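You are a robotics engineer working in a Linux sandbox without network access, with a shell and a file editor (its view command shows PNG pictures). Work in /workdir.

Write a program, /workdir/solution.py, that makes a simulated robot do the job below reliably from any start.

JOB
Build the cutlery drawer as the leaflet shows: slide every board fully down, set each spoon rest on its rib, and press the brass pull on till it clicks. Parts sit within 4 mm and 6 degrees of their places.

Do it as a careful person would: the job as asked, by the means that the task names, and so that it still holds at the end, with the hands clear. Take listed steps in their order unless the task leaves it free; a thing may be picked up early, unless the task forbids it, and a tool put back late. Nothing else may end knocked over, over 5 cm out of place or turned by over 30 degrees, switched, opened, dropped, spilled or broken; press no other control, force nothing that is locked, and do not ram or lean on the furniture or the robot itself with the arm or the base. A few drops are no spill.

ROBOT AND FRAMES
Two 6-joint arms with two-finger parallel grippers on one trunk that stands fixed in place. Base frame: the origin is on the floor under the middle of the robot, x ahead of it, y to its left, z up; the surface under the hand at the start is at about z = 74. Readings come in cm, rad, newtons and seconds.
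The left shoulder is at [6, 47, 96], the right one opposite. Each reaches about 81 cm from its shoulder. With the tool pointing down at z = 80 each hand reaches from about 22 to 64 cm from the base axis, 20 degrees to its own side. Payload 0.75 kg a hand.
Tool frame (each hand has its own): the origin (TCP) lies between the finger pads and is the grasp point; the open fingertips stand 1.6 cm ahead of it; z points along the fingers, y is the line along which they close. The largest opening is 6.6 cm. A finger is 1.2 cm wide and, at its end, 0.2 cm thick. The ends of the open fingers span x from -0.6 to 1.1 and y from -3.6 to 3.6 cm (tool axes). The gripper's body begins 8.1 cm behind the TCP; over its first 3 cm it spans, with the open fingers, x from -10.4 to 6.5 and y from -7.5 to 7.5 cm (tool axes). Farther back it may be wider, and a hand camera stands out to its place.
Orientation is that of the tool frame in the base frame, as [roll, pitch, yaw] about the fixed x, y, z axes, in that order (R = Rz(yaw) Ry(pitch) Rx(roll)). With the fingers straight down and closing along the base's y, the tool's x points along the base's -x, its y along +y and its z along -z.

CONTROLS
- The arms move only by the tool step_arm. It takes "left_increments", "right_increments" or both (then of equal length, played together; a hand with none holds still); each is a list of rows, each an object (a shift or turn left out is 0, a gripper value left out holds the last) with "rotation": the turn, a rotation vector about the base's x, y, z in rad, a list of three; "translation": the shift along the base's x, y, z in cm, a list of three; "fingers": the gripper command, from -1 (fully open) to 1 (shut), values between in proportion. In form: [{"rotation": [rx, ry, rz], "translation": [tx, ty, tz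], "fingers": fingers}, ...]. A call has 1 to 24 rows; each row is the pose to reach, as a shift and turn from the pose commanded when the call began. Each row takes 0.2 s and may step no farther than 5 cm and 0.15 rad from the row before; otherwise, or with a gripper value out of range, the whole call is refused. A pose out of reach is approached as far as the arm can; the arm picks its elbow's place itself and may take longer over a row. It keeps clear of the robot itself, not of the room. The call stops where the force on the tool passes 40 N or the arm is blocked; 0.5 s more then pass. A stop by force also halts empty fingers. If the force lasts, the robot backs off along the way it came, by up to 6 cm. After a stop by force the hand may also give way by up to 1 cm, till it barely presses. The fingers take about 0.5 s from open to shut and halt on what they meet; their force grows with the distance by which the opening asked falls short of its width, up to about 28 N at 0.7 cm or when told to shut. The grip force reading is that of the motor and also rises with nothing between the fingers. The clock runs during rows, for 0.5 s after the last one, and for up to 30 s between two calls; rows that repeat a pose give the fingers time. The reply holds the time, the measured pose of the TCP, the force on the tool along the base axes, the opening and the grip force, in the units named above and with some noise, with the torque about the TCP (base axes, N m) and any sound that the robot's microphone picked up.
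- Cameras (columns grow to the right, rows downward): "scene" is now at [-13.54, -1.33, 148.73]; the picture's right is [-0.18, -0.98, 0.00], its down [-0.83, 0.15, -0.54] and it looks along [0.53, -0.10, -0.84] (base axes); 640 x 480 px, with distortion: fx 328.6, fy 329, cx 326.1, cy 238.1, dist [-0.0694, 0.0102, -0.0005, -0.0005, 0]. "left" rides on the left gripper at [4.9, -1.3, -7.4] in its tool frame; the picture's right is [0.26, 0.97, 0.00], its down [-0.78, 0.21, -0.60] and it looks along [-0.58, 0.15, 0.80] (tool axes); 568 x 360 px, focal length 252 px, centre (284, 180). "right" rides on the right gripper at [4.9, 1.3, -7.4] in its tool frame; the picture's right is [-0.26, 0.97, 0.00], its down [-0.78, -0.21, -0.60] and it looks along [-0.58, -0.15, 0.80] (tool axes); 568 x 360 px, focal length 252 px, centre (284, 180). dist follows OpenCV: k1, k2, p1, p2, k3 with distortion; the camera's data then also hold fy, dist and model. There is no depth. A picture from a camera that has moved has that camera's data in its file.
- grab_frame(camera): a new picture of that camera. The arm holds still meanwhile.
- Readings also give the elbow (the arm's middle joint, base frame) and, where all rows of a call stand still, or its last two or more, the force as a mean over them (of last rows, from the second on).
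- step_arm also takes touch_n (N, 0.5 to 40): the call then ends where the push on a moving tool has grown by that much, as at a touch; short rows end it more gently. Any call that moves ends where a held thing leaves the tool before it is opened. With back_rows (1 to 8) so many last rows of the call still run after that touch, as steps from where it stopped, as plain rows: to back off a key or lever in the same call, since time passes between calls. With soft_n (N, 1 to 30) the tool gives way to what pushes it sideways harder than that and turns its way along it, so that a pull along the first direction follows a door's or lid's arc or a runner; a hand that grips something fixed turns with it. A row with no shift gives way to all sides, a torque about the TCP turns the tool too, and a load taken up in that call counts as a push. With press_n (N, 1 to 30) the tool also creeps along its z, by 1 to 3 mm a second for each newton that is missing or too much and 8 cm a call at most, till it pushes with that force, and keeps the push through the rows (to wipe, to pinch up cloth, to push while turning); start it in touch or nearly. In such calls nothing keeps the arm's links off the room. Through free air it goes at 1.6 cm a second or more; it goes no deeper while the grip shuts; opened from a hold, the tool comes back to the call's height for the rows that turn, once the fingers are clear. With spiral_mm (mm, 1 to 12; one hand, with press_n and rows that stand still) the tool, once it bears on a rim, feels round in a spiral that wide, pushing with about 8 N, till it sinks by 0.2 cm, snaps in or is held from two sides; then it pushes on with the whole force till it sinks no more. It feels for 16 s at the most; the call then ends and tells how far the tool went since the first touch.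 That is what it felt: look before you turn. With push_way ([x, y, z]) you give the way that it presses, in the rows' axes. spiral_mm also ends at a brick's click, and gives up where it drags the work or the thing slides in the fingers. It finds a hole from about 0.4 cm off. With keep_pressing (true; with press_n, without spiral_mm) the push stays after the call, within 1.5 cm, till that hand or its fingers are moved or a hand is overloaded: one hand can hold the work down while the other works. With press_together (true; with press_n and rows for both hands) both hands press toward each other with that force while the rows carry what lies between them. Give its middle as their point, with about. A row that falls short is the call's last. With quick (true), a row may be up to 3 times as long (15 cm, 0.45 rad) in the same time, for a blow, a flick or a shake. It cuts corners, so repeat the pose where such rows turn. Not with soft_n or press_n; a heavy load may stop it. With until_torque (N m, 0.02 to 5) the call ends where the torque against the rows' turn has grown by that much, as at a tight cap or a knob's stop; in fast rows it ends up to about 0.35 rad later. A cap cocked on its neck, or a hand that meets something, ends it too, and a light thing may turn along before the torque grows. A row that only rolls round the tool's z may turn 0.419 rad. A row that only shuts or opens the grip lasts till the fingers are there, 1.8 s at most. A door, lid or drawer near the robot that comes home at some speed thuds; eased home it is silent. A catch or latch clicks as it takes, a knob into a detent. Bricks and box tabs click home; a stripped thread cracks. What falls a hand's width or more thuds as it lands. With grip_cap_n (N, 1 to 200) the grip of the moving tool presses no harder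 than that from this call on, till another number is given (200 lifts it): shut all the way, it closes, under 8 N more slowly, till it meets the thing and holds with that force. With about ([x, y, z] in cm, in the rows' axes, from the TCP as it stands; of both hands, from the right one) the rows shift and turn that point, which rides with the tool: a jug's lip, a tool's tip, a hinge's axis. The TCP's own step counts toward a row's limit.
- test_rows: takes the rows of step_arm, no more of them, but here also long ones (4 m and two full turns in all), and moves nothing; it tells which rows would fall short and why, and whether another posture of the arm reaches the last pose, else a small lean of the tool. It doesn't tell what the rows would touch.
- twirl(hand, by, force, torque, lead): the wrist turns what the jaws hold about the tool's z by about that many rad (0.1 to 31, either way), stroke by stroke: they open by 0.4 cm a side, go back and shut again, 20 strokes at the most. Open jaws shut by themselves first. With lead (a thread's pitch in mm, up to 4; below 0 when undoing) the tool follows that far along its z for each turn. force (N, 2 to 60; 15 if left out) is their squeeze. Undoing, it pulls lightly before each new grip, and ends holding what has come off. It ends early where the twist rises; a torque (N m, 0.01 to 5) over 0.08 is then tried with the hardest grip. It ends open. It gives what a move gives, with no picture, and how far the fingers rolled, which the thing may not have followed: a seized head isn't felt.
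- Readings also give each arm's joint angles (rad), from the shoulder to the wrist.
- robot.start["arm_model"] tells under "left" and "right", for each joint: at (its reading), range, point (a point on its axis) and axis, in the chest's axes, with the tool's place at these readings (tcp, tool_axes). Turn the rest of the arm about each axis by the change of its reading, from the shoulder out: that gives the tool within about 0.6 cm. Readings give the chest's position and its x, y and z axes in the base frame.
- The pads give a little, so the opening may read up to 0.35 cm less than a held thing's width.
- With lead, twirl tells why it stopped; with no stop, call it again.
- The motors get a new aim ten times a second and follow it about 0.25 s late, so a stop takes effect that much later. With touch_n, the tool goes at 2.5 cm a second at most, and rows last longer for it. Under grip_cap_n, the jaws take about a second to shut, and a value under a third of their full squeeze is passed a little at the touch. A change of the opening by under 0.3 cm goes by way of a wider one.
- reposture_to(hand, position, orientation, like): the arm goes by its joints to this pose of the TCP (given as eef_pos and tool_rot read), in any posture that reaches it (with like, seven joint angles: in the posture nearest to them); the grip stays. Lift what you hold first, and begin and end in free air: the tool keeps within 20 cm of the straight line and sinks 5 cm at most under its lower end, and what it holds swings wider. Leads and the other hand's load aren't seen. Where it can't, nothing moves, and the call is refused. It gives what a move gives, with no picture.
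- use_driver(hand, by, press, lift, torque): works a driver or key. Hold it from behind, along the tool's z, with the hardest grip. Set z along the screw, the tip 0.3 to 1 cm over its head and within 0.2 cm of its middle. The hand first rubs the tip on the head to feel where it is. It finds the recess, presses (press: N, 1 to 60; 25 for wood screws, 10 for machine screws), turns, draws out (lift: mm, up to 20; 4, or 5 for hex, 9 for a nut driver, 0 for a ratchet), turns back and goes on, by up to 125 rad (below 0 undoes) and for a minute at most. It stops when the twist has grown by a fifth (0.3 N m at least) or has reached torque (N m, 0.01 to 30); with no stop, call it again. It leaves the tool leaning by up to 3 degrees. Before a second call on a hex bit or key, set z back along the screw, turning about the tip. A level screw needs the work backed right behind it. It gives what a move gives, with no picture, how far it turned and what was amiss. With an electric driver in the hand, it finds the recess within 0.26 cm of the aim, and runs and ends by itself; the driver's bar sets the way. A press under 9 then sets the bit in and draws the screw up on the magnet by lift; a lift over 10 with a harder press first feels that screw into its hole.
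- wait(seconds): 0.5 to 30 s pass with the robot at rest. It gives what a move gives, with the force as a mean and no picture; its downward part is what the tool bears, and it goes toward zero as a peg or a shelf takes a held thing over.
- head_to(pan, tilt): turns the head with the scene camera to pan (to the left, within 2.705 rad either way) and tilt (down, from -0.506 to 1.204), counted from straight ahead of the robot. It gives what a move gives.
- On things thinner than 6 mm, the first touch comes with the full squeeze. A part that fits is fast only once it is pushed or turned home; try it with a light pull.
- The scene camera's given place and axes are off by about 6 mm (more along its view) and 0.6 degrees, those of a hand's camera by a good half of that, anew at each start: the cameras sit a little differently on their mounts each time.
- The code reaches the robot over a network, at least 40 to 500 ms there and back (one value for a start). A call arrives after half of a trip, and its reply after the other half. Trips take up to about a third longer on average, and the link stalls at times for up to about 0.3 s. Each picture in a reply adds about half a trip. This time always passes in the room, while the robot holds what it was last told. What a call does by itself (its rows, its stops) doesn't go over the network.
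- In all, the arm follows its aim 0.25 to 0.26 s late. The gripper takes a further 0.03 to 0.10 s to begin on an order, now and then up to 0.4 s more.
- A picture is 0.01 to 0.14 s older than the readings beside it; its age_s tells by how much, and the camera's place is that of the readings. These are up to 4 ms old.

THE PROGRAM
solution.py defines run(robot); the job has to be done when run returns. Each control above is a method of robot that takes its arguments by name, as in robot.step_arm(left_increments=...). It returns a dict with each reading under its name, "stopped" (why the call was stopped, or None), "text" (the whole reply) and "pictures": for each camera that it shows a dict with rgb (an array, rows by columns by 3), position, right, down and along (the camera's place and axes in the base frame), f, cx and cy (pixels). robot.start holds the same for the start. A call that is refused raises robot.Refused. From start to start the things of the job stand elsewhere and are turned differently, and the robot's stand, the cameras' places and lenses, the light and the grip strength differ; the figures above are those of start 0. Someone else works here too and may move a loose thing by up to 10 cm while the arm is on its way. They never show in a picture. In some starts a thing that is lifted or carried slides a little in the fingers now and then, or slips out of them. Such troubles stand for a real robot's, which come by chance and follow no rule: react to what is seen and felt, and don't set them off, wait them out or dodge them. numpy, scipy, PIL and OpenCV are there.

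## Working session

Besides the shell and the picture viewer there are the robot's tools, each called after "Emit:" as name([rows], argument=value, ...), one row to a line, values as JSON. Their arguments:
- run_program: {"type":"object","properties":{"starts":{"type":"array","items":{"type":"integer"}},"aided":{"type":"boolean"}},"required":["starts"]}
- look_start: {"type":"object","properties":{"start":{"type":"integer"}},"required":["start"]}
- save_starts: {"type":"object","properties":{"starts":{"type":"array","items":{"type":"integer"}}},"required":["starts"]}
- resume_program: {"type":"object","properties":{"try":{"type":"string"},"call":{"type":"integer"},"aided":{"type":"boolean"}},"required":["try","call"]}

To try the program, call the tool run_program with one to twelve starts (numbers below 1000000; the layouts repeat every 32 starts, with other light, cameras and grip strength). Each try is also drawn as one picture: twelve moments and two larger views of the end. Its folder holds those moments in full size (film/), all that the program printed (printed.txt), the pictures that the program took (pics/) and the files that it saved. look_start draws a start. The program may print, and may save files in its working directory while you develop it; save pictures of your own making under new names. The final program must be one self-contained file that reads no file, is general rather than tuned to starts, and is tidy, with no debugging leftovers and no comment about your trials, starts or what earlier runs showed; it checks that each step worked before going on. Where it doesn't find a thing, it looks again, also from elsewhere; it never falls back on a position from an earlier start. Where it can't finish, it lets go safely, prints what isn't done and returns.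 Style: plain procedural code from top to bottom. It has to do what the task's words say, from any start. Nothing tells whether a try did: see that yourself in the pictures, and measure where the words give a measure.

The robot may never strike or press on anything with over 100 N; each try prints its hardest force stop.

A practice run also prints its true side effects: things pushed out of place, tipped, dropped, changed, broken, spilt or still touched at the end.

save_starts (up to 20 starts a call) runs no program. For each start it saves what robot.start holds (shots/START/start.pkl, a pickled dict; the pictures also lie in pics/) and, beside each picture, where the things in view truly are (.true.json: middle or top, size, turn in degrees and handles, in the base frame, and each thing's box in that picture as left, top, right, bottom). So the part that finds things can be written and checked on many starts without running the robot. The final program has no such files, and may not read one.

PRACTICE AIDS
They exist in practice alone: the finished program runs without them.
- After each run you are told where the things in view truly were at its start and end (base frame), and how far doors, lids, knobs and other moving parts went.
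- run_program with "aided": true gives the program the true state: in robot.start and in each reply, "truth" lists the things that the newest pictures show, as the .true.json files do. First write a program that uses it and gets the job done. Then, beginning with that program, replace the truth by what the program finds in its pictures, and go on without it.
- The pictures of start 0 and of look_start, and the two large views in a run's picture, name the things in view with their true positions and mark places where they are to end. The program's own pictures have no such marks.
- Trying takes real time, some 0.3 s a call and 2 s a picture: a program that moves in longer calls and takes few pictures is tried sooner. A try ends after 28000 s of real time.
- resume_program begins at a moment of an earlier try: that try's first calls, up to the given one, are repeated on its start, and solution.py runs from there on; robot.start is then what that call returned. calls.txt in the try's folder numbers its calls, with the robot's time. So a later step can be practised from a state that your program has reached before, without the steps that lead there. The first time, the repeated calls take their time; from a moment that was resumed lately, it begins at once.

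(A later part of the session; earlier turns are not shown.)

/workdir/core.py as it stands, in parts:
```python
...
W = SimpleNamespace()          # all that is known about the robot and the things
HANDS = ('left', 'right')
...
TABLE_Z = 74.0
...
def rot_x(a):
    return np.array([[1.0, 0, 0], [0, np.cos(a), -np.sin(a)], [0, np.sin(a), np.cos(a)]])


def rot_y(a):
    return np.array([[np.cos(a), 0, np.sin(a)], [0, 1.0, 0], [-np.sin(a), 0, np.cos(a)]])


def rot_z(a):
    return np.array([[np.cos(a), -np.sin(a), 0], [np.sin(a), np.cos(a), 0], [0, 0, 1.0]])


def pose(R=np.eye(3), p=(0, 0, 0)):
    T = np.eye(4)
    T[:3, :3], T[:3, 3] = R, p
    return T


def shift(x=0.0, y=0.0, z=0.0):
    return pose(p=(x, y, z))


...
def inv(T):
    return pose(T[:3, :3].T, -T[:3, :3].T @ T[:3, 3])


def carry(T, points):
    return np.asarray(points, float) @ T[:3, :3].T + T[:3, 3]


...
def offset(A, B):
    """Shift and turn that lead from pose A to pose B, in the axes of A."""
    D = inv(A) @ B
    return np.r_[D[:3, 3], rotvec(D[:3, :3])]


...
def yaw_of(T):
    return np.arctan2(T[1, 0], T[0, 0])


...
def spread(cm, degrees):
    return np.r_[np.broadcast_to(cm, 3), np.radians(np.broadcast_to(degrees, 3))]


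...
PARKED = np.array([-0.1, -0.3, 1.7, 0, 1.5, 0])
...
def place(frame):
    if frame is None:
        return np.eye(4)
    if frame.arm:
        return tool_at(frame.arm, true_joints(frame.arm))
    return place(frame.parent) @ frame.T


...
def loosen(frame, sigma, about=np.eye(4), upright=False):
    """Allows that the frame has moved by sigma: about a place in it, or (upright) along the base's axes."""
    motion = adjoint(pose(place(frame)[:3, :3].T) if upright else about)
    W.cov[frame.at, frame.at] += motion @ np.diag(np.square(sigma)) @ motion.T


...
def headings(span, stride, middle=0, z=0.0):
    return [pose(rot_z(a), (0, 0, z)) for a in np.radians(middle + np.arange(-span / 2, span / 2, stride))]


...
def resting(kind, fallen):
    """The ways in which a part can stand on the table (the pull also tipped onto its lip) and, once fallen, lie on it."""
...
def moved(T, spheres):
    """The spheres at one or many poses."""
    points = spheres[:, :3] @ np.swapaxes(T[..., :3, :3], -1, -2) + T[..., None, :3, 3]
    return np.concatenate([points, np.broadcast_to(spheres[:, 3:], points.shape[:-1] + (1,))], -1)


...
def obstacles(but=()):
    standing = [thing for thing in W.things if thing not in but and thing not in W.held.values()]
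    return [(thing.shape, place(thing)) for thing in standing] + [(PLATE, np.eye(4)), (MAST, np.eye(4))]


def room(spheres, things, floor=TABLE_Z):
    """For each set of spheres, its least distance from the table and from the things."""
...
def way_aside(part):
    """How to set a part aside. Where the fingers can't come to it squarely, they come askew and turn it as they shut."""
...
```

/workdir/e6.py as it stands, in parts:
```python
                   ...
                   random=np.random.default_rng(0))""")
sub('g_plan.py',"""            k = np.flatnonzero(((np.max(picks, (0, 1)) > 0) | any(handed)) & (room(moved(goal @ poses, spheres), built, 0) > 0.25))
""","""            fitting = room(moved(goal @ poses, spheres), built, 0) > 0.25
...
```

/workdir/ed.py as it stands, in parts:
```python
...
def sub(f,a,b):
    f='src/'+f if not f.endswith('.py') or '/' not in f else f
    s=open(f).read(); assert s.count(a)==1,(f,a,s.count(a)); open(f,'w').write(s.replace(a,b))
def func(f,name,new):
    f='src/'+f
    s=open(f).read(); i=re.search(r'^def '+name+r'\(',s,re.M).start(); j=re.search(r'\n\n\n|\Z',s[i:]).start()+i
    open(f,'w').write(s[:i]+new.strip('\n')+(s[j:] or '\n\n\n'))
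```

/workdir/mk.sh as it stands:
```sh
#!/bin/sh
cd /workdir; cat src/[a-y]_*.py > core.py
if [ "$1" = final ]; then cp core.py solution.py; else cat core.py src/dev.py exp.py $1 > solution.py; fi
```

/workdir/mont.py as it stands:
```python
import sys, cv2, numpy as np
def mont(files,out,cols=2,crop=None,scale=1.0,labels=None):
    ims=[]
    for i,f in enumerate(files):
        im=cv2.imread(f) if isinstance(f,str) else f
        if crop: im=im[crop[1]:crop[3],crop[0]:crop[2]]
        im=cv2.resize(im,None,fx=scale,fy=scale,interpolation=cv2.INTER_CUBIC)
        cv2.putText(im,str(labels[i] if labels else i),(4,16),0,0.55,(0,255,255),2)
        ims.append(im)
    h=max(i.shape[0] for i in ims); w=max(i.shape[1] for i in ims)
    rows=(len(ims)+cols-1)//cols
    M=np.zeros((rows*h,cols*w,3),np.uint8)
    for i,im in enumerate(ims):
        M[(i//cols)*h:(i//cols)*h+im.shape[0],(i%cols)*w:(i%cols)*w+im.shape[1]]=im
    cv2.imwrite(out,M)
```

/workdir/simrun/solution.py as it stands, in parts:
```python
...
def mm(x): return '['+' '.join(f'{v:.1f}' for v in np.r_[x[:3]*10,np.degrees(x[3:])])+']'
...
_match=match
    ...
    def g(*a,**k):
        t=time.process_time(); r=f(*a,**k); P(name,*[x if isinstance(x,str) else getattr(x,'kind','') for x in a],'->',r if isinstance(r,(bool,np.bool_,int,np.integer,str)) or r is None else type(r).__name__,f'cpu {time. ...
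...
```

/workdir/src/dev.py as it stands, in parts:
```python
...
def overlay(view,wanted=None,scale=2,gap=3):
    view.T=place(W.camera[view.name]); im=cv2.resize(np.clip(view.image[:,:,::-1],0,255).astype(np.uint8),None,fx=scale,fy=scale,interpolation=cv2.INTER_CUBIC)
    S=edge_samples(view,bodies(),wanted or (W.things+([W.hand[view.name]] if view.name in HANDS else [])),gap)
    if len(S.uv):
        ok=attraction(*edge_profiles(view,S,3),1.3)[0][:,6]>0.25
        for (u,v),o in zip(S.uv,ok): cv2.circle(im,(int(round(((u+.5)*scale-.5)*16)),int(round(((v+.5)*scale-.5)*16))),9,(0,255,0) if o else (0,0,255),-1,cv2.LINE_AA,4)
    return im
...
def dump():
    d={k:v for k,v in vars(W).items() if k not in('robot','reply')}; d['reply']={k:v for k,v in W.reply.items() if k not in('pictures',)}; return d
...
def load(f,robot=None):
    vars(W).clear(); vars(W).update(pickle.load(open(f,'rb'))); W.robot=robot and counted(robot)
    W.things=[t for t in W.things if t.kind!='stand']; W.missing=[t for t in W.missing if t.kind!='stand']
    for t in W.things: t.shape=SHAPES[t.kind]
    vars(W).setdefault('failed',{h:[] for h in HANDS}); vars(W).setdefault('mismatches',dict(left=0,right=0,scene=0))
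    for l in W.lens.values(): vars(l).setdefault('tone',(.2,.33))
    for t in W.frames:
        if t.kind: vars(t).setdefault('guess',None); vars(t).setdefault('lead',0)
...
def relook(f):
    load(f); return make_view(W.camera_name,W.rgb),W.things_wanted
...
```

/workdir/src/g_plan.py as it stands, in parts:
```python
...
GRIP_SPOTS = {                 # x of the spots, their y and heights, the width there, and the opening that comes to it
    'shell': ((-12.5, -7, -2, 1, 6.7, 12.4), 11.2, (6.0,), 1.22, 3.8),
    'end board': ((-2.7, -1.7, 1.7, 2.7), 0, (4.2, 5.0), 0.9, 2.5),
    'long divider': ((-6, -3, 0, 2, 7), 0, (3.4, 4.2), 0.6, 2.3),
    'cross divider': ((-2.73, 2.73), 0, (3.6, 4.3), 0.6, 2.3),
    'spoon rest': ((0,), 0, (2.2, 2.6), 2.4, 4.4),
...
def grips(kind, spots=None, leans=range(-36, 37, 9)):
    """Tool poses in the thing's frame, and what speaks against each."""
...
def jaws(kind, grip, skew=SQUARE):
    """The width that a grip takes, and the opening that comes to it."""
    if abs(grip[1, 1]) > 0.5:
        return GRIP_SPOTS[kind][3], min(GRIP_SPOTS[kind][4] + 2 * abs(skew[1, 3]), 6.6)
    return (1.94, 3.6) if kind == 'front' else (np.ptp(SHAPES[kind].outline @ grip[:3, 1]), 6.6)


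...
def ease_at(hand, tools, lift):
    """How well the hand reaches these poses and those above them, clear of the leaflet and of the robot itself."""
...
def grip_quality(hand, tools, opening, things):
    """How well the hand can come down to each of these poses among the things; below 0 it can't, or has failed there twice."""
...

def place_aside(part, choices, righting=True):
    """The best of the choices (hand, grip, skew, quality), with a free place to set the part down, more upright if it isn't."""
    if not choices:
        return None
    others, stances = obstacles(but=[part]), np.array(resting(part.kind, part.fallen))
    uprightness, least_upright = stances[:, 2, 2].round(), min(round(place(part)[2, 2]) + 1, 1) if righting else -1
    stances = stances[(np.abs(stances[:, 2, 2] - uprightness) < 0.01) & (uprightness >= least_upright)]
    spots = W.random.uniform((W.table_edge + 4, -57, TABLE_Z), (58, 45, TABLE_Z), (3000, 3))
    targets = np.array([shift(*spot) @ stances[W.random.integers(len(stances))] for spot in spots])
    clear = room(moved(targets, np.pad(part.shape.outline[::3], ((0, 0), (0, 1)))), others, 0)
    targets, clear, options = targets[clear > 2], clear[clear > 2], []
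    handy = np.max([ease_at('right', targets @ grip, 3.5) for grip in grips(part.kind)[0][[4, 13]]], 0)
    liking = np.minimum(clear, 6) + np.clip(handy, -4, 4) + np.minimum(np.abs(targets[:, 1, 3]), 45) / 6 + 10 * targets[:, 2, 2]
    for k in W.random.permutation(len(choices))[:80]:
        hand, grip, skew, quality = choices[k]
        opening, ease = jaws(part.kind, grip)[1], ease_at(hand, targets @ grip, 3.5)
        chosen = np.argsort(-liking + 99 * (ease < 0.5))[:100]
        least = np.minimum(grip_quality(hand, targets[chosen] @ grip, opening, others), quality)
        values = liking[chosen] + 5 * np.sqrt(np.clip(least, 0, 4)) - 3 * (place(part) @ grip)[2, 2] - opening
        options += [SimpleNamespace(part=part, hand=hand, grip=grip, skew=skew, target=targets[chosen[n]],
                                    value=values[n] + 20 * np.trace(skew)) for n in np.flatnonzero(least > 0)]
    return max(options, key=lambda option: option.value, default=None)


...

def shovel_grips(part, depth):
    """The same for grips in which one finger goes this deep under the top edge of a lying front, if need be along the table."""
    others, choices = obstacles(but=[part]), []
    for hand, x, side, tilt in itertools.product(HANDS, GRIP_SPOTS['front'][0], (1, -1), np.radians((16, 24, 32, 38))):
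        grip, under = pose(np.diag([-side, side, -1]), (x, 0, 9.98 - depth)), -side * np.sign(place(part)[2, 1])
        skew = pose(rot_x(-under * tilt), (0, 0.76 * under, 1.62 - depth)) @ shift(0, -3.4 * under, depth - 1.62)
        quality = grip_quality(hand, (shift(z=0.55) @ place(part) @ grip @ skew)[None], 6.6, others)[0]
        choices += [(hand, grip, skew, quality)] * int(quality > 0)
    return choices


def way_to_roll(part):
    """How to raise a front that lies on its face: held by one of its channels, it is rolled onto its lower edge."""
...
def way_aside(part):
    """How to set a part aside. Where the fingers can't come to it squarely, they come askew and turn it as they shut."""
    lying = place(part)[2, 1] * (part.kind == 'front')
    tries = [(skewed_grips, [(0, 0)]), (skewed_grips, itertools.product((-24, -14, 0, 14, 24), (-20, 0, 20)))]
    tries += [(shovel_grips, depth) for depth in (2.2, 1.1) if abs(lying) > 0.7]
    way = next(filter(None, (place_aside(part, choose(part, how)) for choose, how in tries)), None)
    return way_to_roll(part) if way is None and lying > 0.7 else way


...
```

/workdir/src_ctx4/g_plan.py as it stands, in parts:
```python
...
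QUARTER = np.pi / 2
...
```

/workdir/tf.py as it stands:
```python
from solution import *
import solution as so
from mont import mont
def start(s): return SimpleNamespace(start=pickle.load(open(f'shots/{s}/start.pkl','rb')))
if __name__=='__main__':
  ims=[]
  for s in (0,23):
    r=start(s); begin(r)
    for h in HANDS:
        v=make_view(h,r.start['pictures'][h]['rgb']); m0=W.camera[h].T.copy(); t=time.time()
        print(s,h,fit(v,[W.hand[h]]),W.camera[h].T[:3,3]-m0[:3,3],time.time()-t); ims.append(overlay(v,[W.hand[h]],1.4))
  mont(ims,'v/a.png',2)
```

View /workdir/v/a.png

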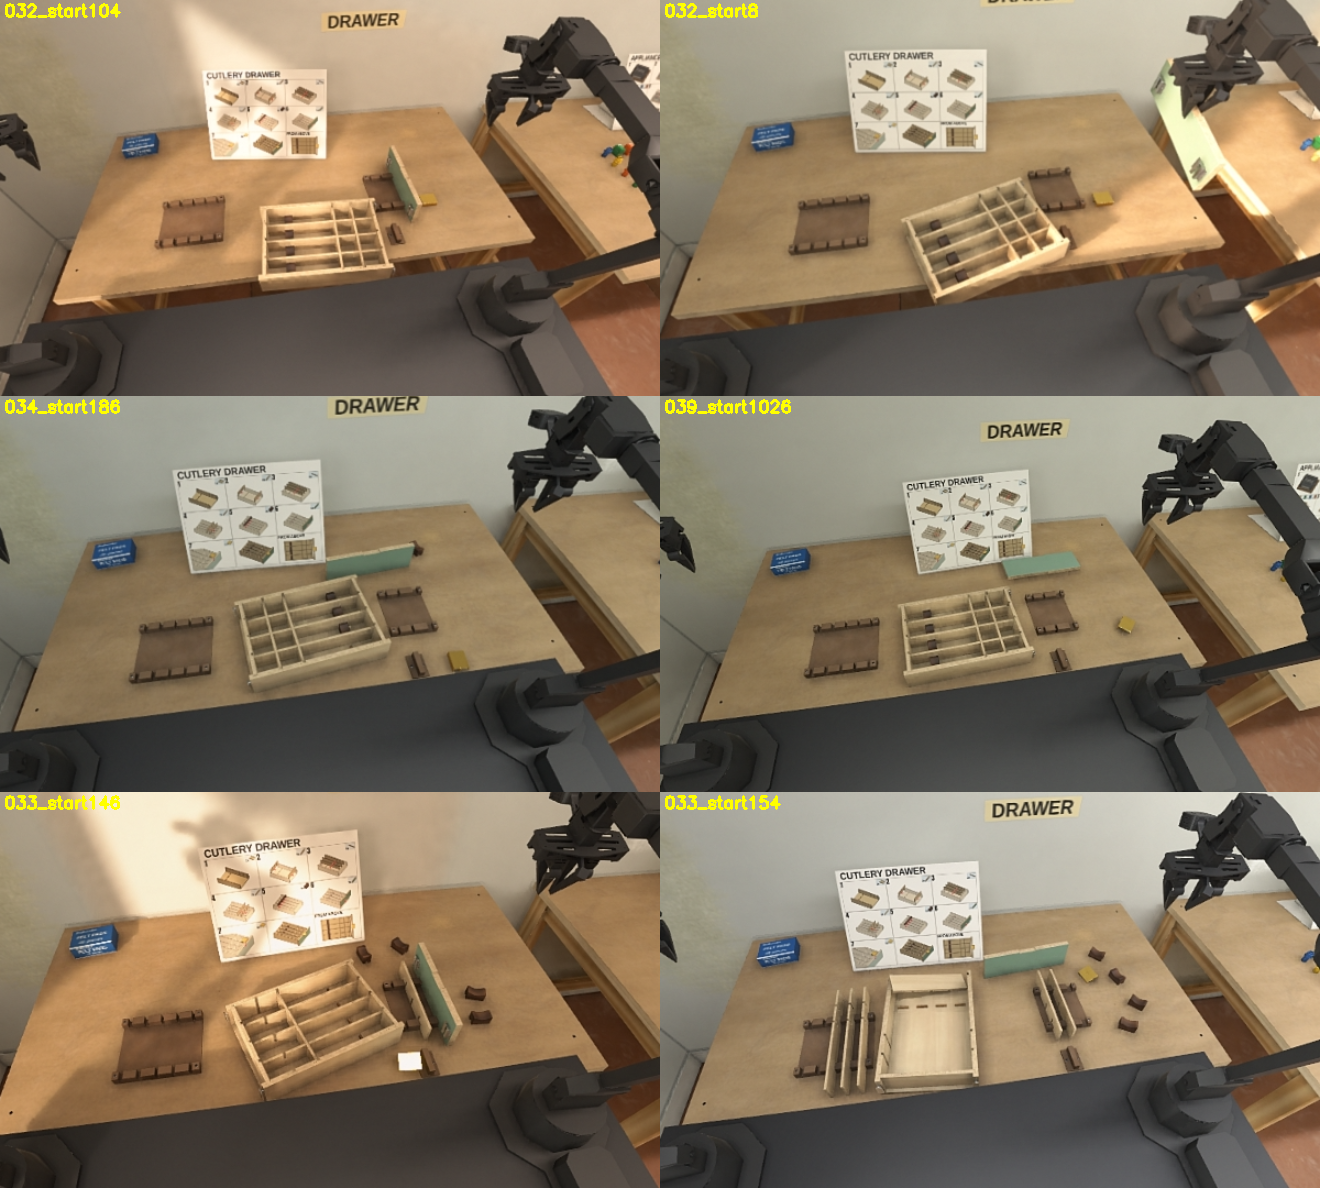

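```bash
cd /workdir && cp -r src src_ctx13a && ./mk.sh && cat > t118.py <<'E'
from tf import *
import glob
# fallen fronts in the states just before the front goes in
def dense(F): return np.pad(np.vstack([F.shape.outline,np.stack(np.meshgrid(np.arange(-13,13.1,.6),[-.76,.76],np.arange(0,8.3,.6)),-1).reshape(-1,3)]),((0,0),(0,1)))
def settle_pose(F,c,yaw,face,rng):
    pts,others=dense(F),[o for o in obstacles(but=[F]) if np.linalg.norm(o[1][:2,3]-c[:2])<40]
    def at(a,b): return pose(rot_z(yaw)@rot_y(b)@rot_x(face*np.pi/2+a),(c[0],c[1],0))@shift(0,0,-4.18)
    def height(a,b):
        T=at(a,b); lo,hi=74.,90.
        for z in np.arange(86,74,-0.5):
            if room(moved(shift(z=z)@T,pts),others)<0: break
        lo,hi=z,z+0.5
        for _ in range(4):
            m=(lo+hi)/2
            if room(moved(shift(z=m)@T,pts),others)<0: lo=m
            else: hi=m
        return hi
    best=(height(0,0),0,0)
    if best[0]>75.5:
        for s in [0.3]*14+[0.1]*14+[0.03]*8:
            a,b=best[1]+rng.normal()*s,best[2]+rng.normal()*s/3; best=min(best,(height(a,b),a,b))
    return shift(z=best[0])@at(*best[1:])
def states():
    out=[]
    for f in sorted(glob.glob('runs/03[2348]_*/ck_12.pkl')):
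        d=os.path.dirname(f)
        if os.path.exists(d+'/ck_11.pkl'): out.append(d)
    return out
def make(d,face,seed):
    rng=np.random.default_rng(seed)
    load(d+'/ck_11.pkl'); T0=place([t for t in W.things if t.kind=='front'][0])
    load(d+'/ck_12.pkl'); F=[t for t in W.things if t.kind=='front'][0]; F.parent,F.seat,F.fallen=None,None,True
    for h in HANDS: W.q[h]=PARKED.copy()
    yaw=yaw_of(T0)+rng.normal()*0.25; R=rot_z(yaw)@rot_x(face*np.pi/2); c=T0[:3,3]+R[:,2]*5+np.r_[rng.normal(size=2)*2,0]
    F.T=settle_pose(F,c,yaw,face,rng); return F
if __name__=='__main__':
    os.makedirs('fall',exist_ok=True)
    for n,d in enumerate(states()):
        for face in (1,-1):
            if n%2!=int(sys.argv[1]): continue
            F=make(d,face,n); pickle.dump(dump(),open(f'fall/{d[5:]}_{"d" if face>0 else "u"}.pkl','wb'))
E
cat > t119.py <<'E'
from tf import *
import glob
tot={}
for f in sorted(glob.glob(f'fall/*_{sys.argv[1]}.pkl')):
    load(f); F=[t for t in W.things if t.kind=='front'][0]; t=time.time(); T=place(F); w=way_aside(F)
    c=carry(T,F.shape.middle); tot[w is not None]=tot.get(w is not None,0)+1
    print(f[5:-4],int(f.split('start')[1].split('_')[0])%32,c.round(0),'top',round(np.degrees(np.arctan2(T[1,2],T[0,2]))),'tilt',round(np.degrees(np.arcsin(T[2,2]))),round(np.degrees(np.arcsin(T[2,0]))),None if w is None else (w.hand[0],w.grip[:3,3].round(0),round(np.degrees(np.arccos(min(1,w.skew[2,2])))),w.target[2,2].round(1)),f'{time.time()-t:.0f}s',flush=True)
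print(tot)
E
export OMP_NUM_THREADS=1; (python t118.py 0 & python t118.py 1; wait) 2>&1 | tail -5; ls fall | wc -l; (python t119.py u > /tmp/u.txt 2>&1 & python t119.py d > /tmp/d.txt 2>&1; wait); cat /tmp/u.txt /tmp/d.txt | sed 's/np.float64//; s/array//; s/  */ /g'
```

```text
74
[2532] way_aside front -> None cpu 0.5
032_start106_u 10 [ 42. -32. 76.] top 92 tilt 0 0 None 0s
[1682] way_aside front -> None cpu 0.3
032_start111_u 15 [ 57. -52. 75.] top -73 tilt 0 0 None 0s
[1794] way_aside front -> None cpu 0.4
032_start115_u 19 [ 51. -35. 77.] top 93 tilt 0 -1 None 0s
[2289] way_aside front -> SimpleNamespace cpu 1.3
032_start121_u 25 [ 24. -60. 75.] top -125 tilt 0 0 ('r', ([-3., 0., 9.]), 24, (1.0)) 1s
[2490] way_aside front -> None cpu 0.3
032_start126_u 30 [ 51. -47. 76.] top -8 tilt -14 -1 None 0s
[1869] way_aside front -> None cpu 0.4
032_start36_u 4 [ 40. -34. 77.] top 79 tilt -1 -1 None 0s
[1778] way_aside front -> None cpu 0.3
032_start98_u 2 [ 71. -40. 77.] top 8 tilt 44 0 None 0s
[1604] way_aside front -> SimpleNamespace cpu 5.8
032_start99_u 3 [ 59. -43. 76.] top 175 tilt 13 0 ('r', ([-3., 0., 8.]), 24, (1.0)) 6s
[1514] way_aside front -> None cpu 0.3
033_start133_u 5 [ 58. -48. 75.] top -25 tilt 0 0 None 0s
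[1684] way_aside front -> SimpleNamespace cpu 1.6
033_start134_u 6 [ 43. -38. 76.] top 77 tilt 0 0 ('r', ([-3., 0., 8.]), 24, (1.0)) 2s
[1879] way_aside front -> None cpu 0.4
033_start137_u 9 [ 42. -36. 77.] top 73 tilt 0 0 None 0s
[2497] way_aside front -> SimpleNamespace cpu 1.5
033_start140_u 12 [ 38. -48. 75.] top 94 tilt 0 0 ('r', ([3., 0., 9.]), 38, (1.0)) 2s
[1607] way_aside front -> None cpu 0.4
033_start149_u 21 [ 45. -32. 76.] top 90 tilt 0 0 None 0s
[2031] way_aside front -> SimpleNamespace cpu 2.2
033_start155_u 27 [ 44. -32. 78.] top 119 tilt 30 4 ('r', ([-3., 0., 7.]), 0, (1.0)) 2s
[1826] way_aside front -> None cpu 0.5
033_start157_u 29 [ 40. -37. 77.] top 100 tilt 0 0 None 1s
[1725] way_aside front -> None cpu 0.4
034_start167_u 7 [ 43. -33. 77.] top 69 tilt -2 -1 None 0s
[1714] way_aside front -> None cpu 0.4
034_start171_u 11 [ 44. -32. 77.] top 82 tilt 0 0 None 0s
[1765] way_aside front -> None cpu 0.5
034_start174_u 14 [ 42. -35. 77.] top 106 tilt 0 0 None 1s
[1725] way_aside front -> SimpleNamespace cpu 2.0
034_start176_u 16 [ 34. -52. 75.] top 22 tilt 0 0 ('r', ([0., 0., 9.]), 24, (1.0)) 2s
[1786] way_aside front -> None cpu 0.5
034_start180_u 20 [ 45. -33. 76.] top 85 tilt 0 0 None 0s
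[1982] way_aside front -> None cpu 0.4
034_start182_u 22 [ 45. -31. 77.] top 85 tilt 0 0 None 0s
[1621] way_aside front -> None cpu 0.5
034_start183_u 23 [ 45. -38. 77.] top 94 tilt 0 0 None 1s
[1646] way_aside front -> None cpu 0.4
034_start184_u 24 [ 42. -37. 76.] top 70 tilt 0 0 None 0s
[1526] way_aside front -> None cpu 0.5
034_start188_u 28 [ 43. -34. 76.] top 99 tilt 0 0 None 1s
[1909] way_aside front -> SimpleNamespace cpu 1.2
034_start191_u 31 [ 47. -36. 77.] top 110 tilt -1 0 ('r', ([0., 0., 8.]), 38, (1.0)) 1s
[1506] way_aside front -> None cpu 0.4
038_start200_u 8 [ 52. -35. 77.] top 94 tilt 0 -1 None 0s
[1697] way_aside front -> None cpu 0.4
038_start203_u 11 [ 39. -32. 77.] top 62 tilt 0 2 None 0s
[1716] way_aside front -> None cpu 0.5
038_start205_u 13 [ 43. -32. 77.] top 108 tilt 0 -1 None 0s
[2267] way_aside front -> None cpu 0.4
038_start208_u 16 [ 41. -55. 75.] top 23 tilt 0 0 None 0s
[1575] way_aside front -> None cpu 0.4
038_start209_u 17 [ 42. -35. 76.] top 84 tilt 0 0 None 0s
[1797] way_aside front -> SimpleNamespace cpu 1.3
038_start210_u 18 [ 42. -36. 76.] top 112 tilt 0 0 ('r', ([0., 0., 8.]), 38, (1.0)) 1s
[1802] way_aside front -> None cpu 0.4
038_start211_u 19 [ 53. -33. 76.] top 85 tilt 0 0 None 0s
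[1723] way_aside front -> None cpu 0.5
038_start215_u 23 [ 43. -34. 76.] top 102 tilt 0 0 None 0s
[1900] way_aside front -> None cpu 0.4
038_start217_u 25 [ 46. -33. 77.] top 96 tilt 0 -1 None 0s
[1992] way_aside front -> None cpu 0.3
038_start218_u 26 [ 62. -22. 75.] top 5 tilt 0 0 None 0s
[1847] way_aside front -> None cpu 0.3
038_start219_u 27 [ 56. -32. 77.] top 74 tilt 0 0 None 0s
[1544] way_aside front -> None cpu 0.4
038_start223_u 31 [ 49. -34. 77.] top 75 tilt 0 0 None 0s
{False: 29, True: 8}
[2532] way_aside front -> SimpleNamespace cpu 6.1
032_start106_d 10 [ 42. -43. 76.] top -88 tilt -19 0 ('r', ([11., 2., 5.]), 0, (1.0)) 6s
[1682] way_aside front -> SimpleNamespace cpu 6.0
032_start111_d 15 [ 54. -43. 76.] top 107 tilt 15 0 ('r', ([-3., 0., 8.]), 24, (1.0)) 6s
[1794] way_aside front -> SimpleNamespace cpu 6.3
032_start115_d 19 [ 51. -45. 76.] top -87 tilt -14 0 ('r', ([-11., 2., 5.]), 0, (1.0)) 6s
[2289] way_aside front -> SimpleNamespace cpu 2.5
032_start121_d 25 [ 30. -52. 75.] top 55 tilt 0 0 ('r', ([-11., 2., 5.]), 0, (1.0)) 3s
[2490] way_aside front -> SimpleNamespace cpu 1.4
032_start126_d 30 [ 41. -46. 76.] top 172 tilt 0 0 ('r', ([0., 0., 9.]), 32, (1.0)) 1s
[1869] way_aside front -> SimpleNamespace cpu 1.3
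032_start36_d 4 [ 39. -44. 76.] top -102 tilt -11 -2 ('r', ([-3., 0., 8.]), 38, (1.0)) 1s
[1778] way_aside front -> None cpu 4.1
032_start98_d 2 [ 61. -42. 75.] top -172 tilt 0 0 None 4s
[1604] way_aside front -> None cpu 5.7
032_start99_d 3 [ 69. -44. 75.] top -5 tilt 0 0 None 6s
[1514] way_aside front -> SimpleNamespace cpu 1.4
033_start133_d 5 [ 49. -44. 77.] top 156 tilt 7 -5 ('r', ([3., 0., 8.]), 24, (1.0)) 1s
[1684] way_aside front -> SimpleNamespace cpu 7.9
033_start134_d 6 [ 41. -48. 75.] top -103 tilt 0 0 ('r', ([-11., 2., 5.]), 0, (1.0)) 8s
[1879] way_aside front -> SimpleNamespace cpu 1.8
033_start137_d 9 [ 39. -46. 76.] top -107 tilt -5 -4 ('r', ([-3., 0., 8.]), 32, (1.0)) 2s
[2497] way_aside front -> SimpleNamespace cpu 10.4
033_start140_d 12 [ 39. -58. 75.] top -86 tilt 0 0 ('r', ([11., 2., 5.]), 0, (1.0)) 10s
[1607] way_aside front -> SimpleNamespace cpu 5.2
033_start149_d 21 [ 45. -42. 77.] top -90 tilt -18 -1 ('r', ([-11., 2., 5.]), 0, (1.0)) 5s
[2031] way_aside front -> SimpleNamespace cpu 2.5
033_start155_d 27 [ 49. -41. 77.] top -63 tilt 0 0 ('r', ([-3., 0., 8.]), 24, (1.0)) 3s
[1826] way_aside front -> SimpleNamespace cpu 7.3
033_start157_d 29 [ 42. -47. 75.] top -80 tilt 0 0 ('r', ([11., 2., 5.]), 0, (1.0)) 7s
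[1725] way_aside front -> SimpleNamespace cpu 2.3
034_start167_d 7 [ 39. -43. 77.] top -111 tilt -4 -6 ('r', ([-3., 0., 8.]), 24, (1.0)) 2s
[1714] way_aside front -> SimpleNamespace cpu 1.5
034_start171_d 11 [ 43. -42. 77.] top -99 tilt -16 -3 ('r', ([0., 0., 9.]), 38, (1.0)) 1s
[1765] way_aside front -> SimpleNamespace cpu 1.7
034_start174_d 14 [ 45. -44. 77.] top -74 tilt -2 5 ('r', ([3., 0., 8.]), 24, (1.0)) 2s
[1725] way_aside front -> SimpleNamespace cpu 2.6
034_start176_d 16 [ 24. -55. 75.] top -158 tilt 0 0 ('r', ([11., 2., 5.]), 0, (1.0)) 3s
[1786] way_aside front -> SimpleNamespace cpu 5.2
034_start180_d 20 [ 44. -43. 77.] top -95 tilt -16 -1 ('r', ([-11., 2., 5.]), 0, (1.0)) 5s
[1982] way_aside front -> SimpleNamespace cpu 2.6
034_start182_d 22 [ 44. -41. 77.] top -95 tilt 0 0 ('r', ([3., 0., 8.]), 16, (1.0)) 3s
[1621] way_aside front -> SimpleNamespace cpu 8.6
034_start183_d 23 [ 45. -48. 75.] top -86 tilt 0 0 ('r', ([-11., 2., 5.]), 0, (1.0)) 9s
[1646] way_aside front -> SimpleNamespace cpu 1.6
034_start184_d 24 [ 38. -46. 77.] top -110 tilt 0 -6 ('r', ([3., 0., 8.]), 24, (1.0)) 2s
[1526] way_aside front -> SimpleNamespace cpu 1.4
034_start188_d 28 [ 44. -43. 77.] top -81 tilt -3 0 ('r', ([-3., 0., 8.]), 24, (1.0)) 1s
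[1909] way_aside front -> SimpleNamespace cpu 1.3
034_start191_d 31 [ 50. -45. 76.] top -70 tilt -14 0 ('r', ([0., 0., 9.]), 38, (1.0)) 1s
[1506] way_aside front -> SimpleNamespace cpu 2.2
038_start200_d 8 [ 52. -45. 77.] top -86 tilt -2 1 ('r', ([-3., 0., 8.]), 24, (1.0)) 2s
[1697] way_aside front -> SimpleNamespace cpu 3.2
038_start203_d 11 [ 34. -41. 77.] top -117 tilt -18 1 ('r', ([11., 2., 5.]), 0, (1.0)) 3s
[1716] way_aside front -> SimpleNamespace cpu 1.2
038_start205_d 13 [ 46. -42. 77.] top -72 tilt -18 2 ('r', ([3., 0., 9.]), 38, (1.0)) 1s
[2267] way_aside front -> SimpleNamespace cpu 7.8
038_start208_d 16 [ 32. -59. 75.] top -157 tilt 0 0 ('r', ([11., 2., 5.]), 0, (1.0)) 8s
[1575] way_aside front -> SimpleNamespace cpu 1.5
038_start209_d 17 [ 41. -45. 76.] top -97 tilt -14 -1 ('r', ([-3., 0., 9.]), 38, (1.0)) 1s
[1797] way_aside front -> SimpleNamespace cpu 1.3
038_start210_d 18 [ 46. -46. 76.] top -67 tilt -8 3 ('r', ([3., 0., 8.]), 32, (1.0)) 1s
[1802] way_aside front -> SimpleNamespace cpu 5.7
038_start211_d 19 [ 52. -43. 77.] top -95 tilt -20 0 ('r', ([-11., 2., 5.]), 0, (1.0)) 6s
[1723] way_aside front -> SimpleNamespace cpu 1.1
038_start215_d 23 [ 45. -44. 77.] top -77 tilt -12 2 ('r', ([3., 0., 8.]), 38, (1.0)) 1s
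[1900] way_aside front -> SimpleNamespace cpu 5.8
038_start217_d 25 [ 47. -43. 77.] top -84 tilt -17 1 ('r', ([-11., 2., 5.]), 0, (1.0)) 6s
[1992] way_aside front -> SimpleNamespace cpu 1.5
038_start218_d 26 [ 52. -23. 76.] top -175 tilt 10 2 ('r', ([0., 0., 8.]), 24, (1.0)) 2s
[1847] way_aside front -> SimpleNamespace cpu 2.5
038_start219_d 27 [ 53. -41. 77.] top -106 tilt 0 0 ('r', ([0., 0., 8.]), 16, (1.0)) 3s
[1544] way_aside front -> SimpleNamespace cpu 2.2
038_start223_d 31 [ 46. -44. 77.] top -105 tilt -2 -6 ('r', ([0., 0., 8.]), 24, (1.0)) 2s
{True: 35, False: 2}
```

```bash
cd /workdir && python - <<'E'
from ed import *
func('g_plan.py','place_aside','''def free_places(part, stances):
    """Poses at which the part is clear of everything, in one of these stances, and by how much."""
    spots = W.random.uniform((W.table_edge + 4, -57, TABLE_Z), (58, 45, TABLE_Z), (3000, 3))
    targets = np.array([shift(*spot) @ stances[W.random.integers(len(stances))] for spot in spots])
    clear = room(moved(targets, np.pad(part.shape.outline[::3], ((0, 0), (0, 1)))), obstacles(but=[part]), 0)
    return targets[clear > 2], clear[clear > 2]


def best_place(part, choices, targets, liking):
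    """The best of the choices (hand, grip, skew, quality), with the target at which it sets the part down."""
    others, options = obstacles(but=[part]), []
    for k in W.random.permutation(len(choices))[:80]:
        hand, grip, skew, quality = choices[k]
        opening, ease = jaws(part.kind, grip)[1], ease_at(hand, targets @ grip, 3.5)
        chosen = np.argsort(-liking + 99 * (ease < 0.5))[:100]
        least = np.minimum(grip_quality(hand, targets[chosen] @ grip, opening, others), quality)
        values = liking[chosen] + 5 * np.sqrt(np.clip(least, 0, 4)) - 3 * (place(part) @ grip)[2, 2] - opening
        options += [SimpleNamespace(part=part, hand=hand, grip=grip, skew=skew, target=targets[chosen[n]],
                                    value=values[n] + 20 * np.trace(skew)) for n in np.flatnonzero(least > 0)]
    return max(options, key=lambda option: option.value, default=None)


def place_aside(part, choices, righting=True):
    """How to take a part by one of the choices to a free place, and stand it there more upright if it isn't."""
    if not choices:
        return None
    stances = np.array(resting(part.kind, part.fallen))
    uprightness, least_upright = stances[:, 2, 2].round(), min(round(place(part)[2, 2]) + 1, 1) if righting else -1
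    targets, clear = free_places(part, stances[(np.abs(stances[:, 2, 2] - uprightness) < 0.01) & (uprightness >= least_upright)])
    handy = np.max([ease_at('right', targets @ grip, 3.5) for grip in grips(part.kind)[0][[4, 13]]], 0)
    liking = np.minimum(clear, 6) + np.clip(handy, -4, 4) + np.minimum(np.abs(targets[:, 1, 3]), 45) / 6 + 10 * targets[:, 2, 2]
    return best_place(part, choices, targets, liking)
''')
func('g_plan.py','shovel_grips','''def shovels(part, poses, depth):
    """Grips in which a finger goes this deep under the top edge of a lying front, with their quality at each of its poses."""
    others = obstacles(but=[part])
    for hand, x, side, tilt in itertools.product(HANDS, GRIP_SPOTS['front'][0], (1, -1), np.radians((16, 24, 32, 38))):
        grip, under = pose(np.diag([-side, side, -1]), (x, 0, 9.98 - depth)), -side * np.sign(poses[0, 2, 1])
        skew = pose(rot_x(-under * tilt), (0, 0.76 * under, 1.62 - depth)) @ shift(0, -3.4 * under, depth - 1.62)
        yield hand, grip, skew, grip_quality(hand, shift(z=0.55) @ poses @ grip @ skew, 6.6, others)


def shovel_grips(part, depth, edge=np.eye(4)):
    return [(hand, edge @ grip, skew, quality[0]) for hand, grip, skew, quality in shovels(part, place(part)[None] @ edge, depth)
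            if quality[0] > 0]


def way_to_turn(part):
    """How to turn a lying front round whose top edge can't be reached: taken by its lower edge, it is laid on its back."""
    lower_edge = pose(rot_y(np.pi), (0, 0, 8.36))
    choices = shovel_grips(part, 2.2, lower_edge) or shovel_grips(part, 1.1, lower_edge)
    lying, clear = free_places(part, [T @ pose(rot_x(-QUARTER), (0, -4.18, 1.34)) for T in headings(360, 5)])
    if not choices or not len(lying):
        return None
    onward = np.max([quality for *_, quality in shovels(part, lying, 2.2) ], 0)
    sloping = shift(z=-0.58) @ lying @ pose(rot_x(-0.44), (0, 0.76, 8.36)) @ shift(0, -0.76, -8.36)
    return best_place(part, choices, sloping[onward > 0], (np.minimum(clear, 6) + 4 * np.minimum(onward, 2))[onward > 0])
''')
sub('g_plan.py',"shovels(part, lying, 2.2) ]","shovels(part, lying, 2.2)]")
sub('g_plan.py',"""    return way_to_roll(part) if way is None and lying > 0.7 else way
""","""    if way is None and abs(lying) > 0.7:
        way = way_to_turn(part)
    return way_to_roll(part) if way is None and lying > 0.7 else way
""")
E
./mk.sh; sed -i 's/w.target\[2,2\].round(1))/w.target[2,2].round(1),w.target[:2,3].round())/; s/^tot={}/tot={}; so.P=lambda *a:None/' t119.py; export OMP_NUM_THREADS=1;  python t119.py u 2>&1 | sed 's/np.float64//; s/array//g; s/  */ /g; s/_start//'
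```

```text
032106_u 10 [ 42. -32. 76.] top 92 tilt 0 0 None 3s
032111_u 15 [ 57. -52. 75.] top -73 tilt 0 0 None 2s
032115_u 19 [ 51. -35. 77.] top 93 tilt 0 -1 None 2s
032121_u 25 [ 24. -60. 75.] top -125 tilt 0 0 ('r', ([-3., 0., 9.]), 24, (1.0), ([ 47., -49.])) 1s
032126_u 30 [ 51. -47. 76.] top -8 tilt -14 -1 None 2s
03236_u 4 [ 40. -34. 77.] top 79 tilt -1 -1 None 2s
03298_u 2 [ 71. -40. 77.] top 8 tilt 44 0 None 1s
03299_u 3 [ 59. -43. 76.] top 175 tilt 13 0 ('r', ([-3., 0., 8.]), 24, (1.0), ([ 57., -54.])) 6s
033133_u 5 [ 58. -48. 75.] top -25 tilt 0 0 None 3s
033134_u 6 [ 43. -38. 76.] top 77 tilt 0 0 ('r', ([-3., 0., 8.]), 24, (1.0), ([ 51., -56.])) 2s
033137_u 9 [ 42. -36. 77.] top 73 tilt 0 0 None 2s
033140_u 12 [ 38. -48. 75.] top 94 tilt 0 0 ('r', ([3., 0., 9.]), 38, (1.0), ([ 37., -56.])) 2s
033149_u 21 [ 45. -32. 76.] top 90 tilt 0 0 None 2s
033155_u 27 [ 44. -32. 78.] top 119 tilt 30 4 ('r', ([-3., 0., 7.]), 0, (1.0), ([ 53., -55.])) 3s
033157_u 29 [ 40. -37. 77.] top 100 tilt 0 0 None 2s
034167_u 7 [ 43. -33. 77.] top 69 tilt -2 -1 None 2s
034171_u 11 [ 44. -32. 77.] top 82 tilt 0 0 None 2s
034174_u 14 [ 42. -35. 77.] top 106 tilt 0 0 None 2s
034176_u 16 [ 34. -52. 75.] top 22 tilt 0 0 ('r', ([0., 0., 9.]), 24, (1.0), ([ 36., -55.])) 2s
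034180_u 20 [ 45. -33. 76.] top 85 tilt 0 0 None 2s
034182_u 22 [ 45. -31. 77.] top 85 tilt 0 0 None 2s
034183_u 23 [ 45. -38. 77.] top 94 tilt 0 0 None 2s
034184_u 24 [ 42. -37. 76.] top 70 tilt 0 0 None 2s
034188_u 28 [ 43. -34. 76.] top 99 tilt 0 0 None 2s
034191_u 31 [ 47. -36. 77.] top 110 tilt -1 0 ('r', ([0., 0., 8.]), 38, (1.0), ([ 39., -57.])) 1s
038200_u 8 [ 52. -35. 77.] top 94 tilt 0 -1 None 2s
038203_u 11 [ 39. -32. 77.] top 62 tilt 0 2 None 2s
038205_u 13 [ 43. -32. 77.] top 108 tilt 0 -1 None 2s
038208_u 16 [ 41. -55. 75.] top 23 tilt 0 0 None 2s
038209_u 17 [ 42. -35. 76.] top 84 tilt 0 0 None 2s
038210_u 18 [ 42. -36. 76.] top 112 tilt 0 0 ('r', ([0., 0., 8.]), 38, (1.0), ([ 47., -55.])) 1s
038211_u 19 [ 53. -33. 76.] top 85 tilt 0 0 None 2s
038215_u 23 [ 43. -34. 76.] top 102 tilt 0 0 None 2s
038217_u 25 [ 46. -33. 77.] top 96 tilt 0 -1 None 2s
038218_u 26 [ 62. -22. 75.] top 5 tilt 0 0 None 2s
038219_u 27 [ 56. -32. 77.] top 74 tilt 0 0 None 2s
038223_u 31 [ 49. -34. 77.] top 75 tilt 0 0 None 2s
{False: 29, True: 8}
```

```bash
cd /workdir && cat > t120.py <<'E'
from tf import *
import glob
so.P=lambda *a:None
for f in sorted(glob.glob('fall/*_u.pkl'))[:12]:
    load(f); part=[t for t in W.things if t.kind=='front'][0]
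    lower_edge = pose(rot_y(np.pi), (0, 0, 8.36))
    ch=[shovel_grips(part,d,lower_edge) for d in (2.2,1.1)]
    lying, clear = free_places(part, [T @ pose(rot_x(-QUARTER), (0, -4.18, 1.34)) for T in headings(360, 5)])
    onward = np.max([quality for *_, quality in shovels(part, lying, 2.2)], 0); on2=np.max([quality for *_, quality in shovels(part, lying, 1.1)], 0)
    sloping = shift(z=-0.58) @ lying @ pose(rot_x(-0.44), (0, 0.76, 8.36)) @ shift(0, -0.76, -8.36)
    print(f[5:-4],[len(c) for c in ch],len(lying),(onward>0).sum(),(on2>0).sum(),onward.max().round(1),on2.max().round(1),[((grip_quality(h,sloping@g,3.3,obstacles(but=[part]))>0)&(on2>0)).sum() for h,g,s,q in (ch[0]+ch[1])[:4]])
E
python t120.py | sed 's/np.int64//g'
```

```text
032_start106_u [22, 24] 152 0 108 -0.0 4.3 [(38), (38), (38), (38)]
032_start111_u [0, 15] 134 0 100 -0.0 4.3 [(39), (39), (41), (41)]
032_start115_u [20, 24] 65 0 40 -0.0 4.3 [(9), (9), (9), (9)]
032_start121_u [0, 18] 58 0 40 -0.0 4.3 [(15), (15), (15), (12)]
032_start126_u [12, 12] 181 0 124 -0.0 4.3 [(54), (54), (54), (54)]
032_start36_u [16, 22] 164 0 119 -0.0 4.3 [(36), (36), (36), (36)]
032_start98_u [0, 0] 52 0 30 -0.0 4.3 []
032_start99_u [0, 0] 173 0 111 -0.0 4.3 []
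033_start133_u [0, 11] 144 0 107 -0.0 4.3 [(44), (44), (44), (47)]
033_start134_u [24, 24] 147 0 106 -0.0 4.3 [(48), (48), (48), (48)]
033_start137_u [16, 20] 116 0 83 -0.0 4.3 [(16), (16), (16), (16)]
033_start140_u [0, 18] 85 0 63 -0.0 4.3 [(28), (28), (28), (27)]
```

```bash
cd /workdir && python - <<'E'
from ed import *
sub('g_plan.py',"shovels(part, lying, 2.2)]","shovels(part, lying, 1.1)]")
E
./mk.sh; export OMP_NUM_THREADS=1;  python t119.py u 2>&1 | sed 's/np.float64//; s/array//g; s/  */ /g; s/_start//' | grep -v "(1.0)"
```

```text
032106_u 10 [ 42. -32. 76.] top 92 tilt 0 0 ('r', ([0., 0., 1.]), 24, (-0.4), ([ 43., -58.])) 4s
032111_u 15 [ 57. -52. 75.] top -73 tilt 0 0 ('r', ([-3., 0., -1.]), 24, (-0.4), ([ 49., -58.])) 3s
032115_u 19 [ 51. -35. 77.] top 93 tilt 0 -1 ('r', ([0., 0., 1.]), 16, (-0.4), ([ 52., -56.])) 2s
032126_u 30 [ 51. -47. 76.] top -8 tilt -14 -1 ('r', ([-3., 0., 1.]), 16, (-0.4), ([ 50., -56.])) 3s
03236_u 4 [ 40. -34. 77.] top 79 tilt -1 -1 ('r', ([3., 0., 1.]), 16, (-0.4), ([ 46., -53.])) 4s
03298_u 2 [ 71. -40. 77.] top 8 tilt 44 0 None 2s
033133_u 5 [ 58. -48. 75.] top -25 tilt 0 0 ('r', ([ 3., 0., -1.]), 24, (-0.4), ([ 44., -59.])) 3s
033137_u 9 [ 42. -36. 77.] top 73 tilt 0 0 ('r', ([3., 0., 1.]), 16, (-0.4), ([ 45., -53.])) 3s
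033149_u 21 [ 45. -32. 76.] top 90 tilt 0 0 ('r', ([-3., 0., 1.]), 24, (-0.4), ([ 40., -59.])) 4s
033157_u 29 [ 40. -37. 77.] top 100 tilt 0 0 ('r', ([3., 0., 1.]), 16, (-0.4), ([ 39., -58.])) 4s
034167_u 7 [ 43. -33. 77.] top 69 tilt -2 -1 ('r', ([3., 0., 1.]), 16, (-0.4), ([ 46., -56.])) 4s
034171_u 11 [ 44. -32. 77.] top 82 tilt 0 0 ('r', ([0., 0., 1.]), 24, (-0.4), ([ 48., -53.])) 3s
034174_u 14 [ 42. -35. 77.] top 106 tilt 0 0 None 2s
034180_u 20 [ 45. -33. 76.] top 85 tilt 0 0 ('r', ([-3., 0., 1.]), 16, (-0.4), ([ 56., -60.])) 3s
034182_u 22 [ 45. -31. 77.] top 85 tilt 0 0 ('r', ([-3., 0., 1.]), 24, (-0.4), ([ 49., -58.])) 5s
034183_u 23 [ 45. -38. 77.] top 94 tilt 0 0 ('r', ([-3., 0., 1.]), 16, (-0.4), ([ 41., -59.])) 3s
034184_u 24 [ 42. -37. 76.] top 70 tilt 0 0 ('r', ([3., 0., 1.]), 24, (-0.4), ([ 38., -60.])) 2s
034188_u 28 [ 43. -34. 76.] top 99 tilt 0 0 ('r', ([-3., 0., 1.]), 24, (-0.4), ([ 38., -59.])) 2s
038200_u 8 [ 52. -35. 77.] top 94 tilt 0 -1 ('r', ([0., 0., 1.]), 16, (-0.4), ([ 36., -59.])) 2s
038203_u 11 [ 39. -32. 77.] top 62 tilt 0 2 ('r', ([3., 0., 1.]), 32, (-0.4), ([ 56., -48.])) 3s
038205_u 13 [ 43. -32. 77.] top 108 tilt 0 -1 ('r', ([-3., 0., 1.]), 16, (-0.4), ([ 56., -53.])) 2s
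038208_u 16 [ 41. -55. 75.] top 23 tilt 0 0 ('r', ([ 3., 0., -1.]), 24, (-0.4), ([ 38., -54.])) 2s
038209_u 17 [ 42. -35. 76.] top 84 tilt 0 0 ('r', ([0., 0., 1.]), 16, (-0.4), ([ 44., -59.])) 4s
038211_u 19 [ 53. -33. 76.] top 85 tilt 0 0 ('r', ([-3., 0., 1.]), 24, (-0.4), ([ 51., -52.])) 3s
038215_u 23 [ 43. -34. 76.] top 102 tilt 0 0 ('r', ([-3., 0., 1.]), 16, (-0.4), ([ 41., -59.])) 4s
038217_u 25 [ 46. -33. 77.] top 96 tilt 0 -1 ('r', ([0., 0., 1.]), 16, (-0.4), ([ 37., -53.])) 3s
038218_u 26 [ 62. -22. 75.] top 5 tilt 0 0 ('r', ([ 3., 0., -1.]), 38, (-0.4), ([ 46., -57.])) 4s
038219_u 27 [ 56. -32. 77.] top 74 tilt 0 0 ('r', ([0., 0., 1.]), 24, (-0.4), ([ 47., -58.])) 5s
038223_u 31 [ 49. -34. 77.] top 75 tilt 0 0 ('r', ([3., 0., 1.]), 16, (-0.4), ([ 53., -52.])) 3s
{True: 35, False: 2}
```

```bash
cd /workdir && cat > t121.py <<'E'
from tf import *
import glob,re
so.P=lambda *a:None
ims=[];lab=[]
for d in ('037_start1','037_start7','037_start15'):
    for f in sorted(glob.glob(f'runs/{d}/look*.pkl')):
        D=pickle.load(open(f,'rb')); p=D['held'].get('right')
        if p is None or p.kind!='front' or abs(inv(p.T)[0,1])<0.5: continue
        v,w=relook(f); F=W.held['right']; T0=F.T.copy(); g=inv(F.T); b=np.degrees(np.arcsin(place(F)[2,:2]))
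        loosen(F,spread(0.25,(6,14,3)),g@shift(z=1.35)); ok=so._match(v,[F])
        print(d,f[-8:-4],ok,round(F.share or 0,2),'before',b.round(0),'after (x up, back up)',np.degrees(np.arcsin(place(F)[2,:2])).round(0),'z',(place(F)[2,3]-74).round(1),'inhand',mm(offset(np.eye(4),F.T@inv(T0))),'hand pitch',np.degrees(np.arcsin(place(W.hand['right'])[2,2])).round(0),W.reply['right_force'])
        if f[-8:-4] in('0110','0149'): ims.append(overlay(v,[F],1.1,5)); lab.append(f)
mont(ims,'v/a.png',2,labels=lab)
E
rm -f v/a.png; python t121.py
```

```text
037_start1 0103 True 1.01 before [1. 0.] after (x up, back up) [1. 8.] z 0.4 inhand [-5.6 1.8 -2.0 0.8 7.8 1.0] hand pitch -38.0 [3.9, 3.0, 4.0]
037_start1 0143 True 1.08 before [-0. -0.] after (x up, back up) [-0. 17.] z 0.5 inhand [-5.3 1.8 -0.3 0.4 17.7 0.3] hand pitch -28.0 [-5.9, -0.6, 5.6]
037_start1 0167 True 1.07 before [ 0. -0.] after (x up, back up) [-0. 16.] z 0.4 inhand [-5.1 0.9 -0.3 0.5 15.5 0.2] hand pitch -28.0 [-2.4, 1.4, 4.9]
037_start1 0190 True 1.07 before [ 0. -0.] after (x up, back up) [-0. 12.] z 0.3 inhand [-4.6 1.1 -0.7 1.2 12.7 0.5] hand pitch -28.0 [3.7, 2.5, 1.3]
037_start7 0081 True 1.03 before [-0.  0.] after (x up, back up) [0. 2.] z 0.3 inhand [-2.3 1.2 -1.7 -0.1 2.3 0.6] hand pitch -28.0 [-1.6, 2.2, 2.6]
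037_start7 0149 False 0.31 before [-0. -0.] after (x up, back up) [-0. -0.] z 0.2 inhand [-0.0 -0.0 0.0 0.0 0.0 0.0] hand pitch -38.0 [0.9, -1.5, 8.9]
037_start7 0176 True 1.04 before [-1. -0.] after (x up, back up) [ 0. 12.] z 0.4 inhand [-5.3 -0.9 -0.5 -2.6 11.9 -0.4] hand pitch -28.0 [-4.5, 0.0, 6.0]
037_start7 0226 False 0.46 before [0. 0.] after (x up, back up) [0. 0.] z 0.1 inhand [-0.0 -0.0 0.0 0.0 0.0 0.0] hand pitch -38.0 [-0.4, -0.2, 3.5]
037_start7 0255 False 0.51 before [1. 0.] after (x up, back up) [1. 0.] z 0.2 inhand [-0.0 -0.0 0.0 0.0 0.0 0.0] hand pitch -38.0 [0.7, 2.0, 4.4]
037_start7 0282 True 1.07 before [-0.  0.] after (x up, back up) [0. 4.] z 0.3 inhand [-2.8 1.1 -1.2 -0.9 3.4 0.2] hand pitch -28.0 [0.4, 2.4, -0.4]
037_start15 0085 True 1.03 before [-0. -1.] after (x up, back up) [-0. 19.] z 0.5 inhand [-6.3 -0.8 -0.5 -1.7 19.0 -1.3] hand pitch -37.0 [-5.3, -3.4, 5.7]
037_start15 0110 False 0.41 before [ 1. -0.] after (x up, back up) [ 1. -0.] z 0.3 inhand [-0.0 -0.0 0.0 0.0 0.0 0.0] hand pitch -38.0 [-1.4, 0.7, 8.0]
037_start15 0136 False 0.5 before [-0. -0.] after (x up, back up) [-0. -0.] z -0.0 inhand [-0.0 -0.0 0.0 0.0 0.0 0.0] hand pitch -38.0 [-2.3, -1.5, 3.4]
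```

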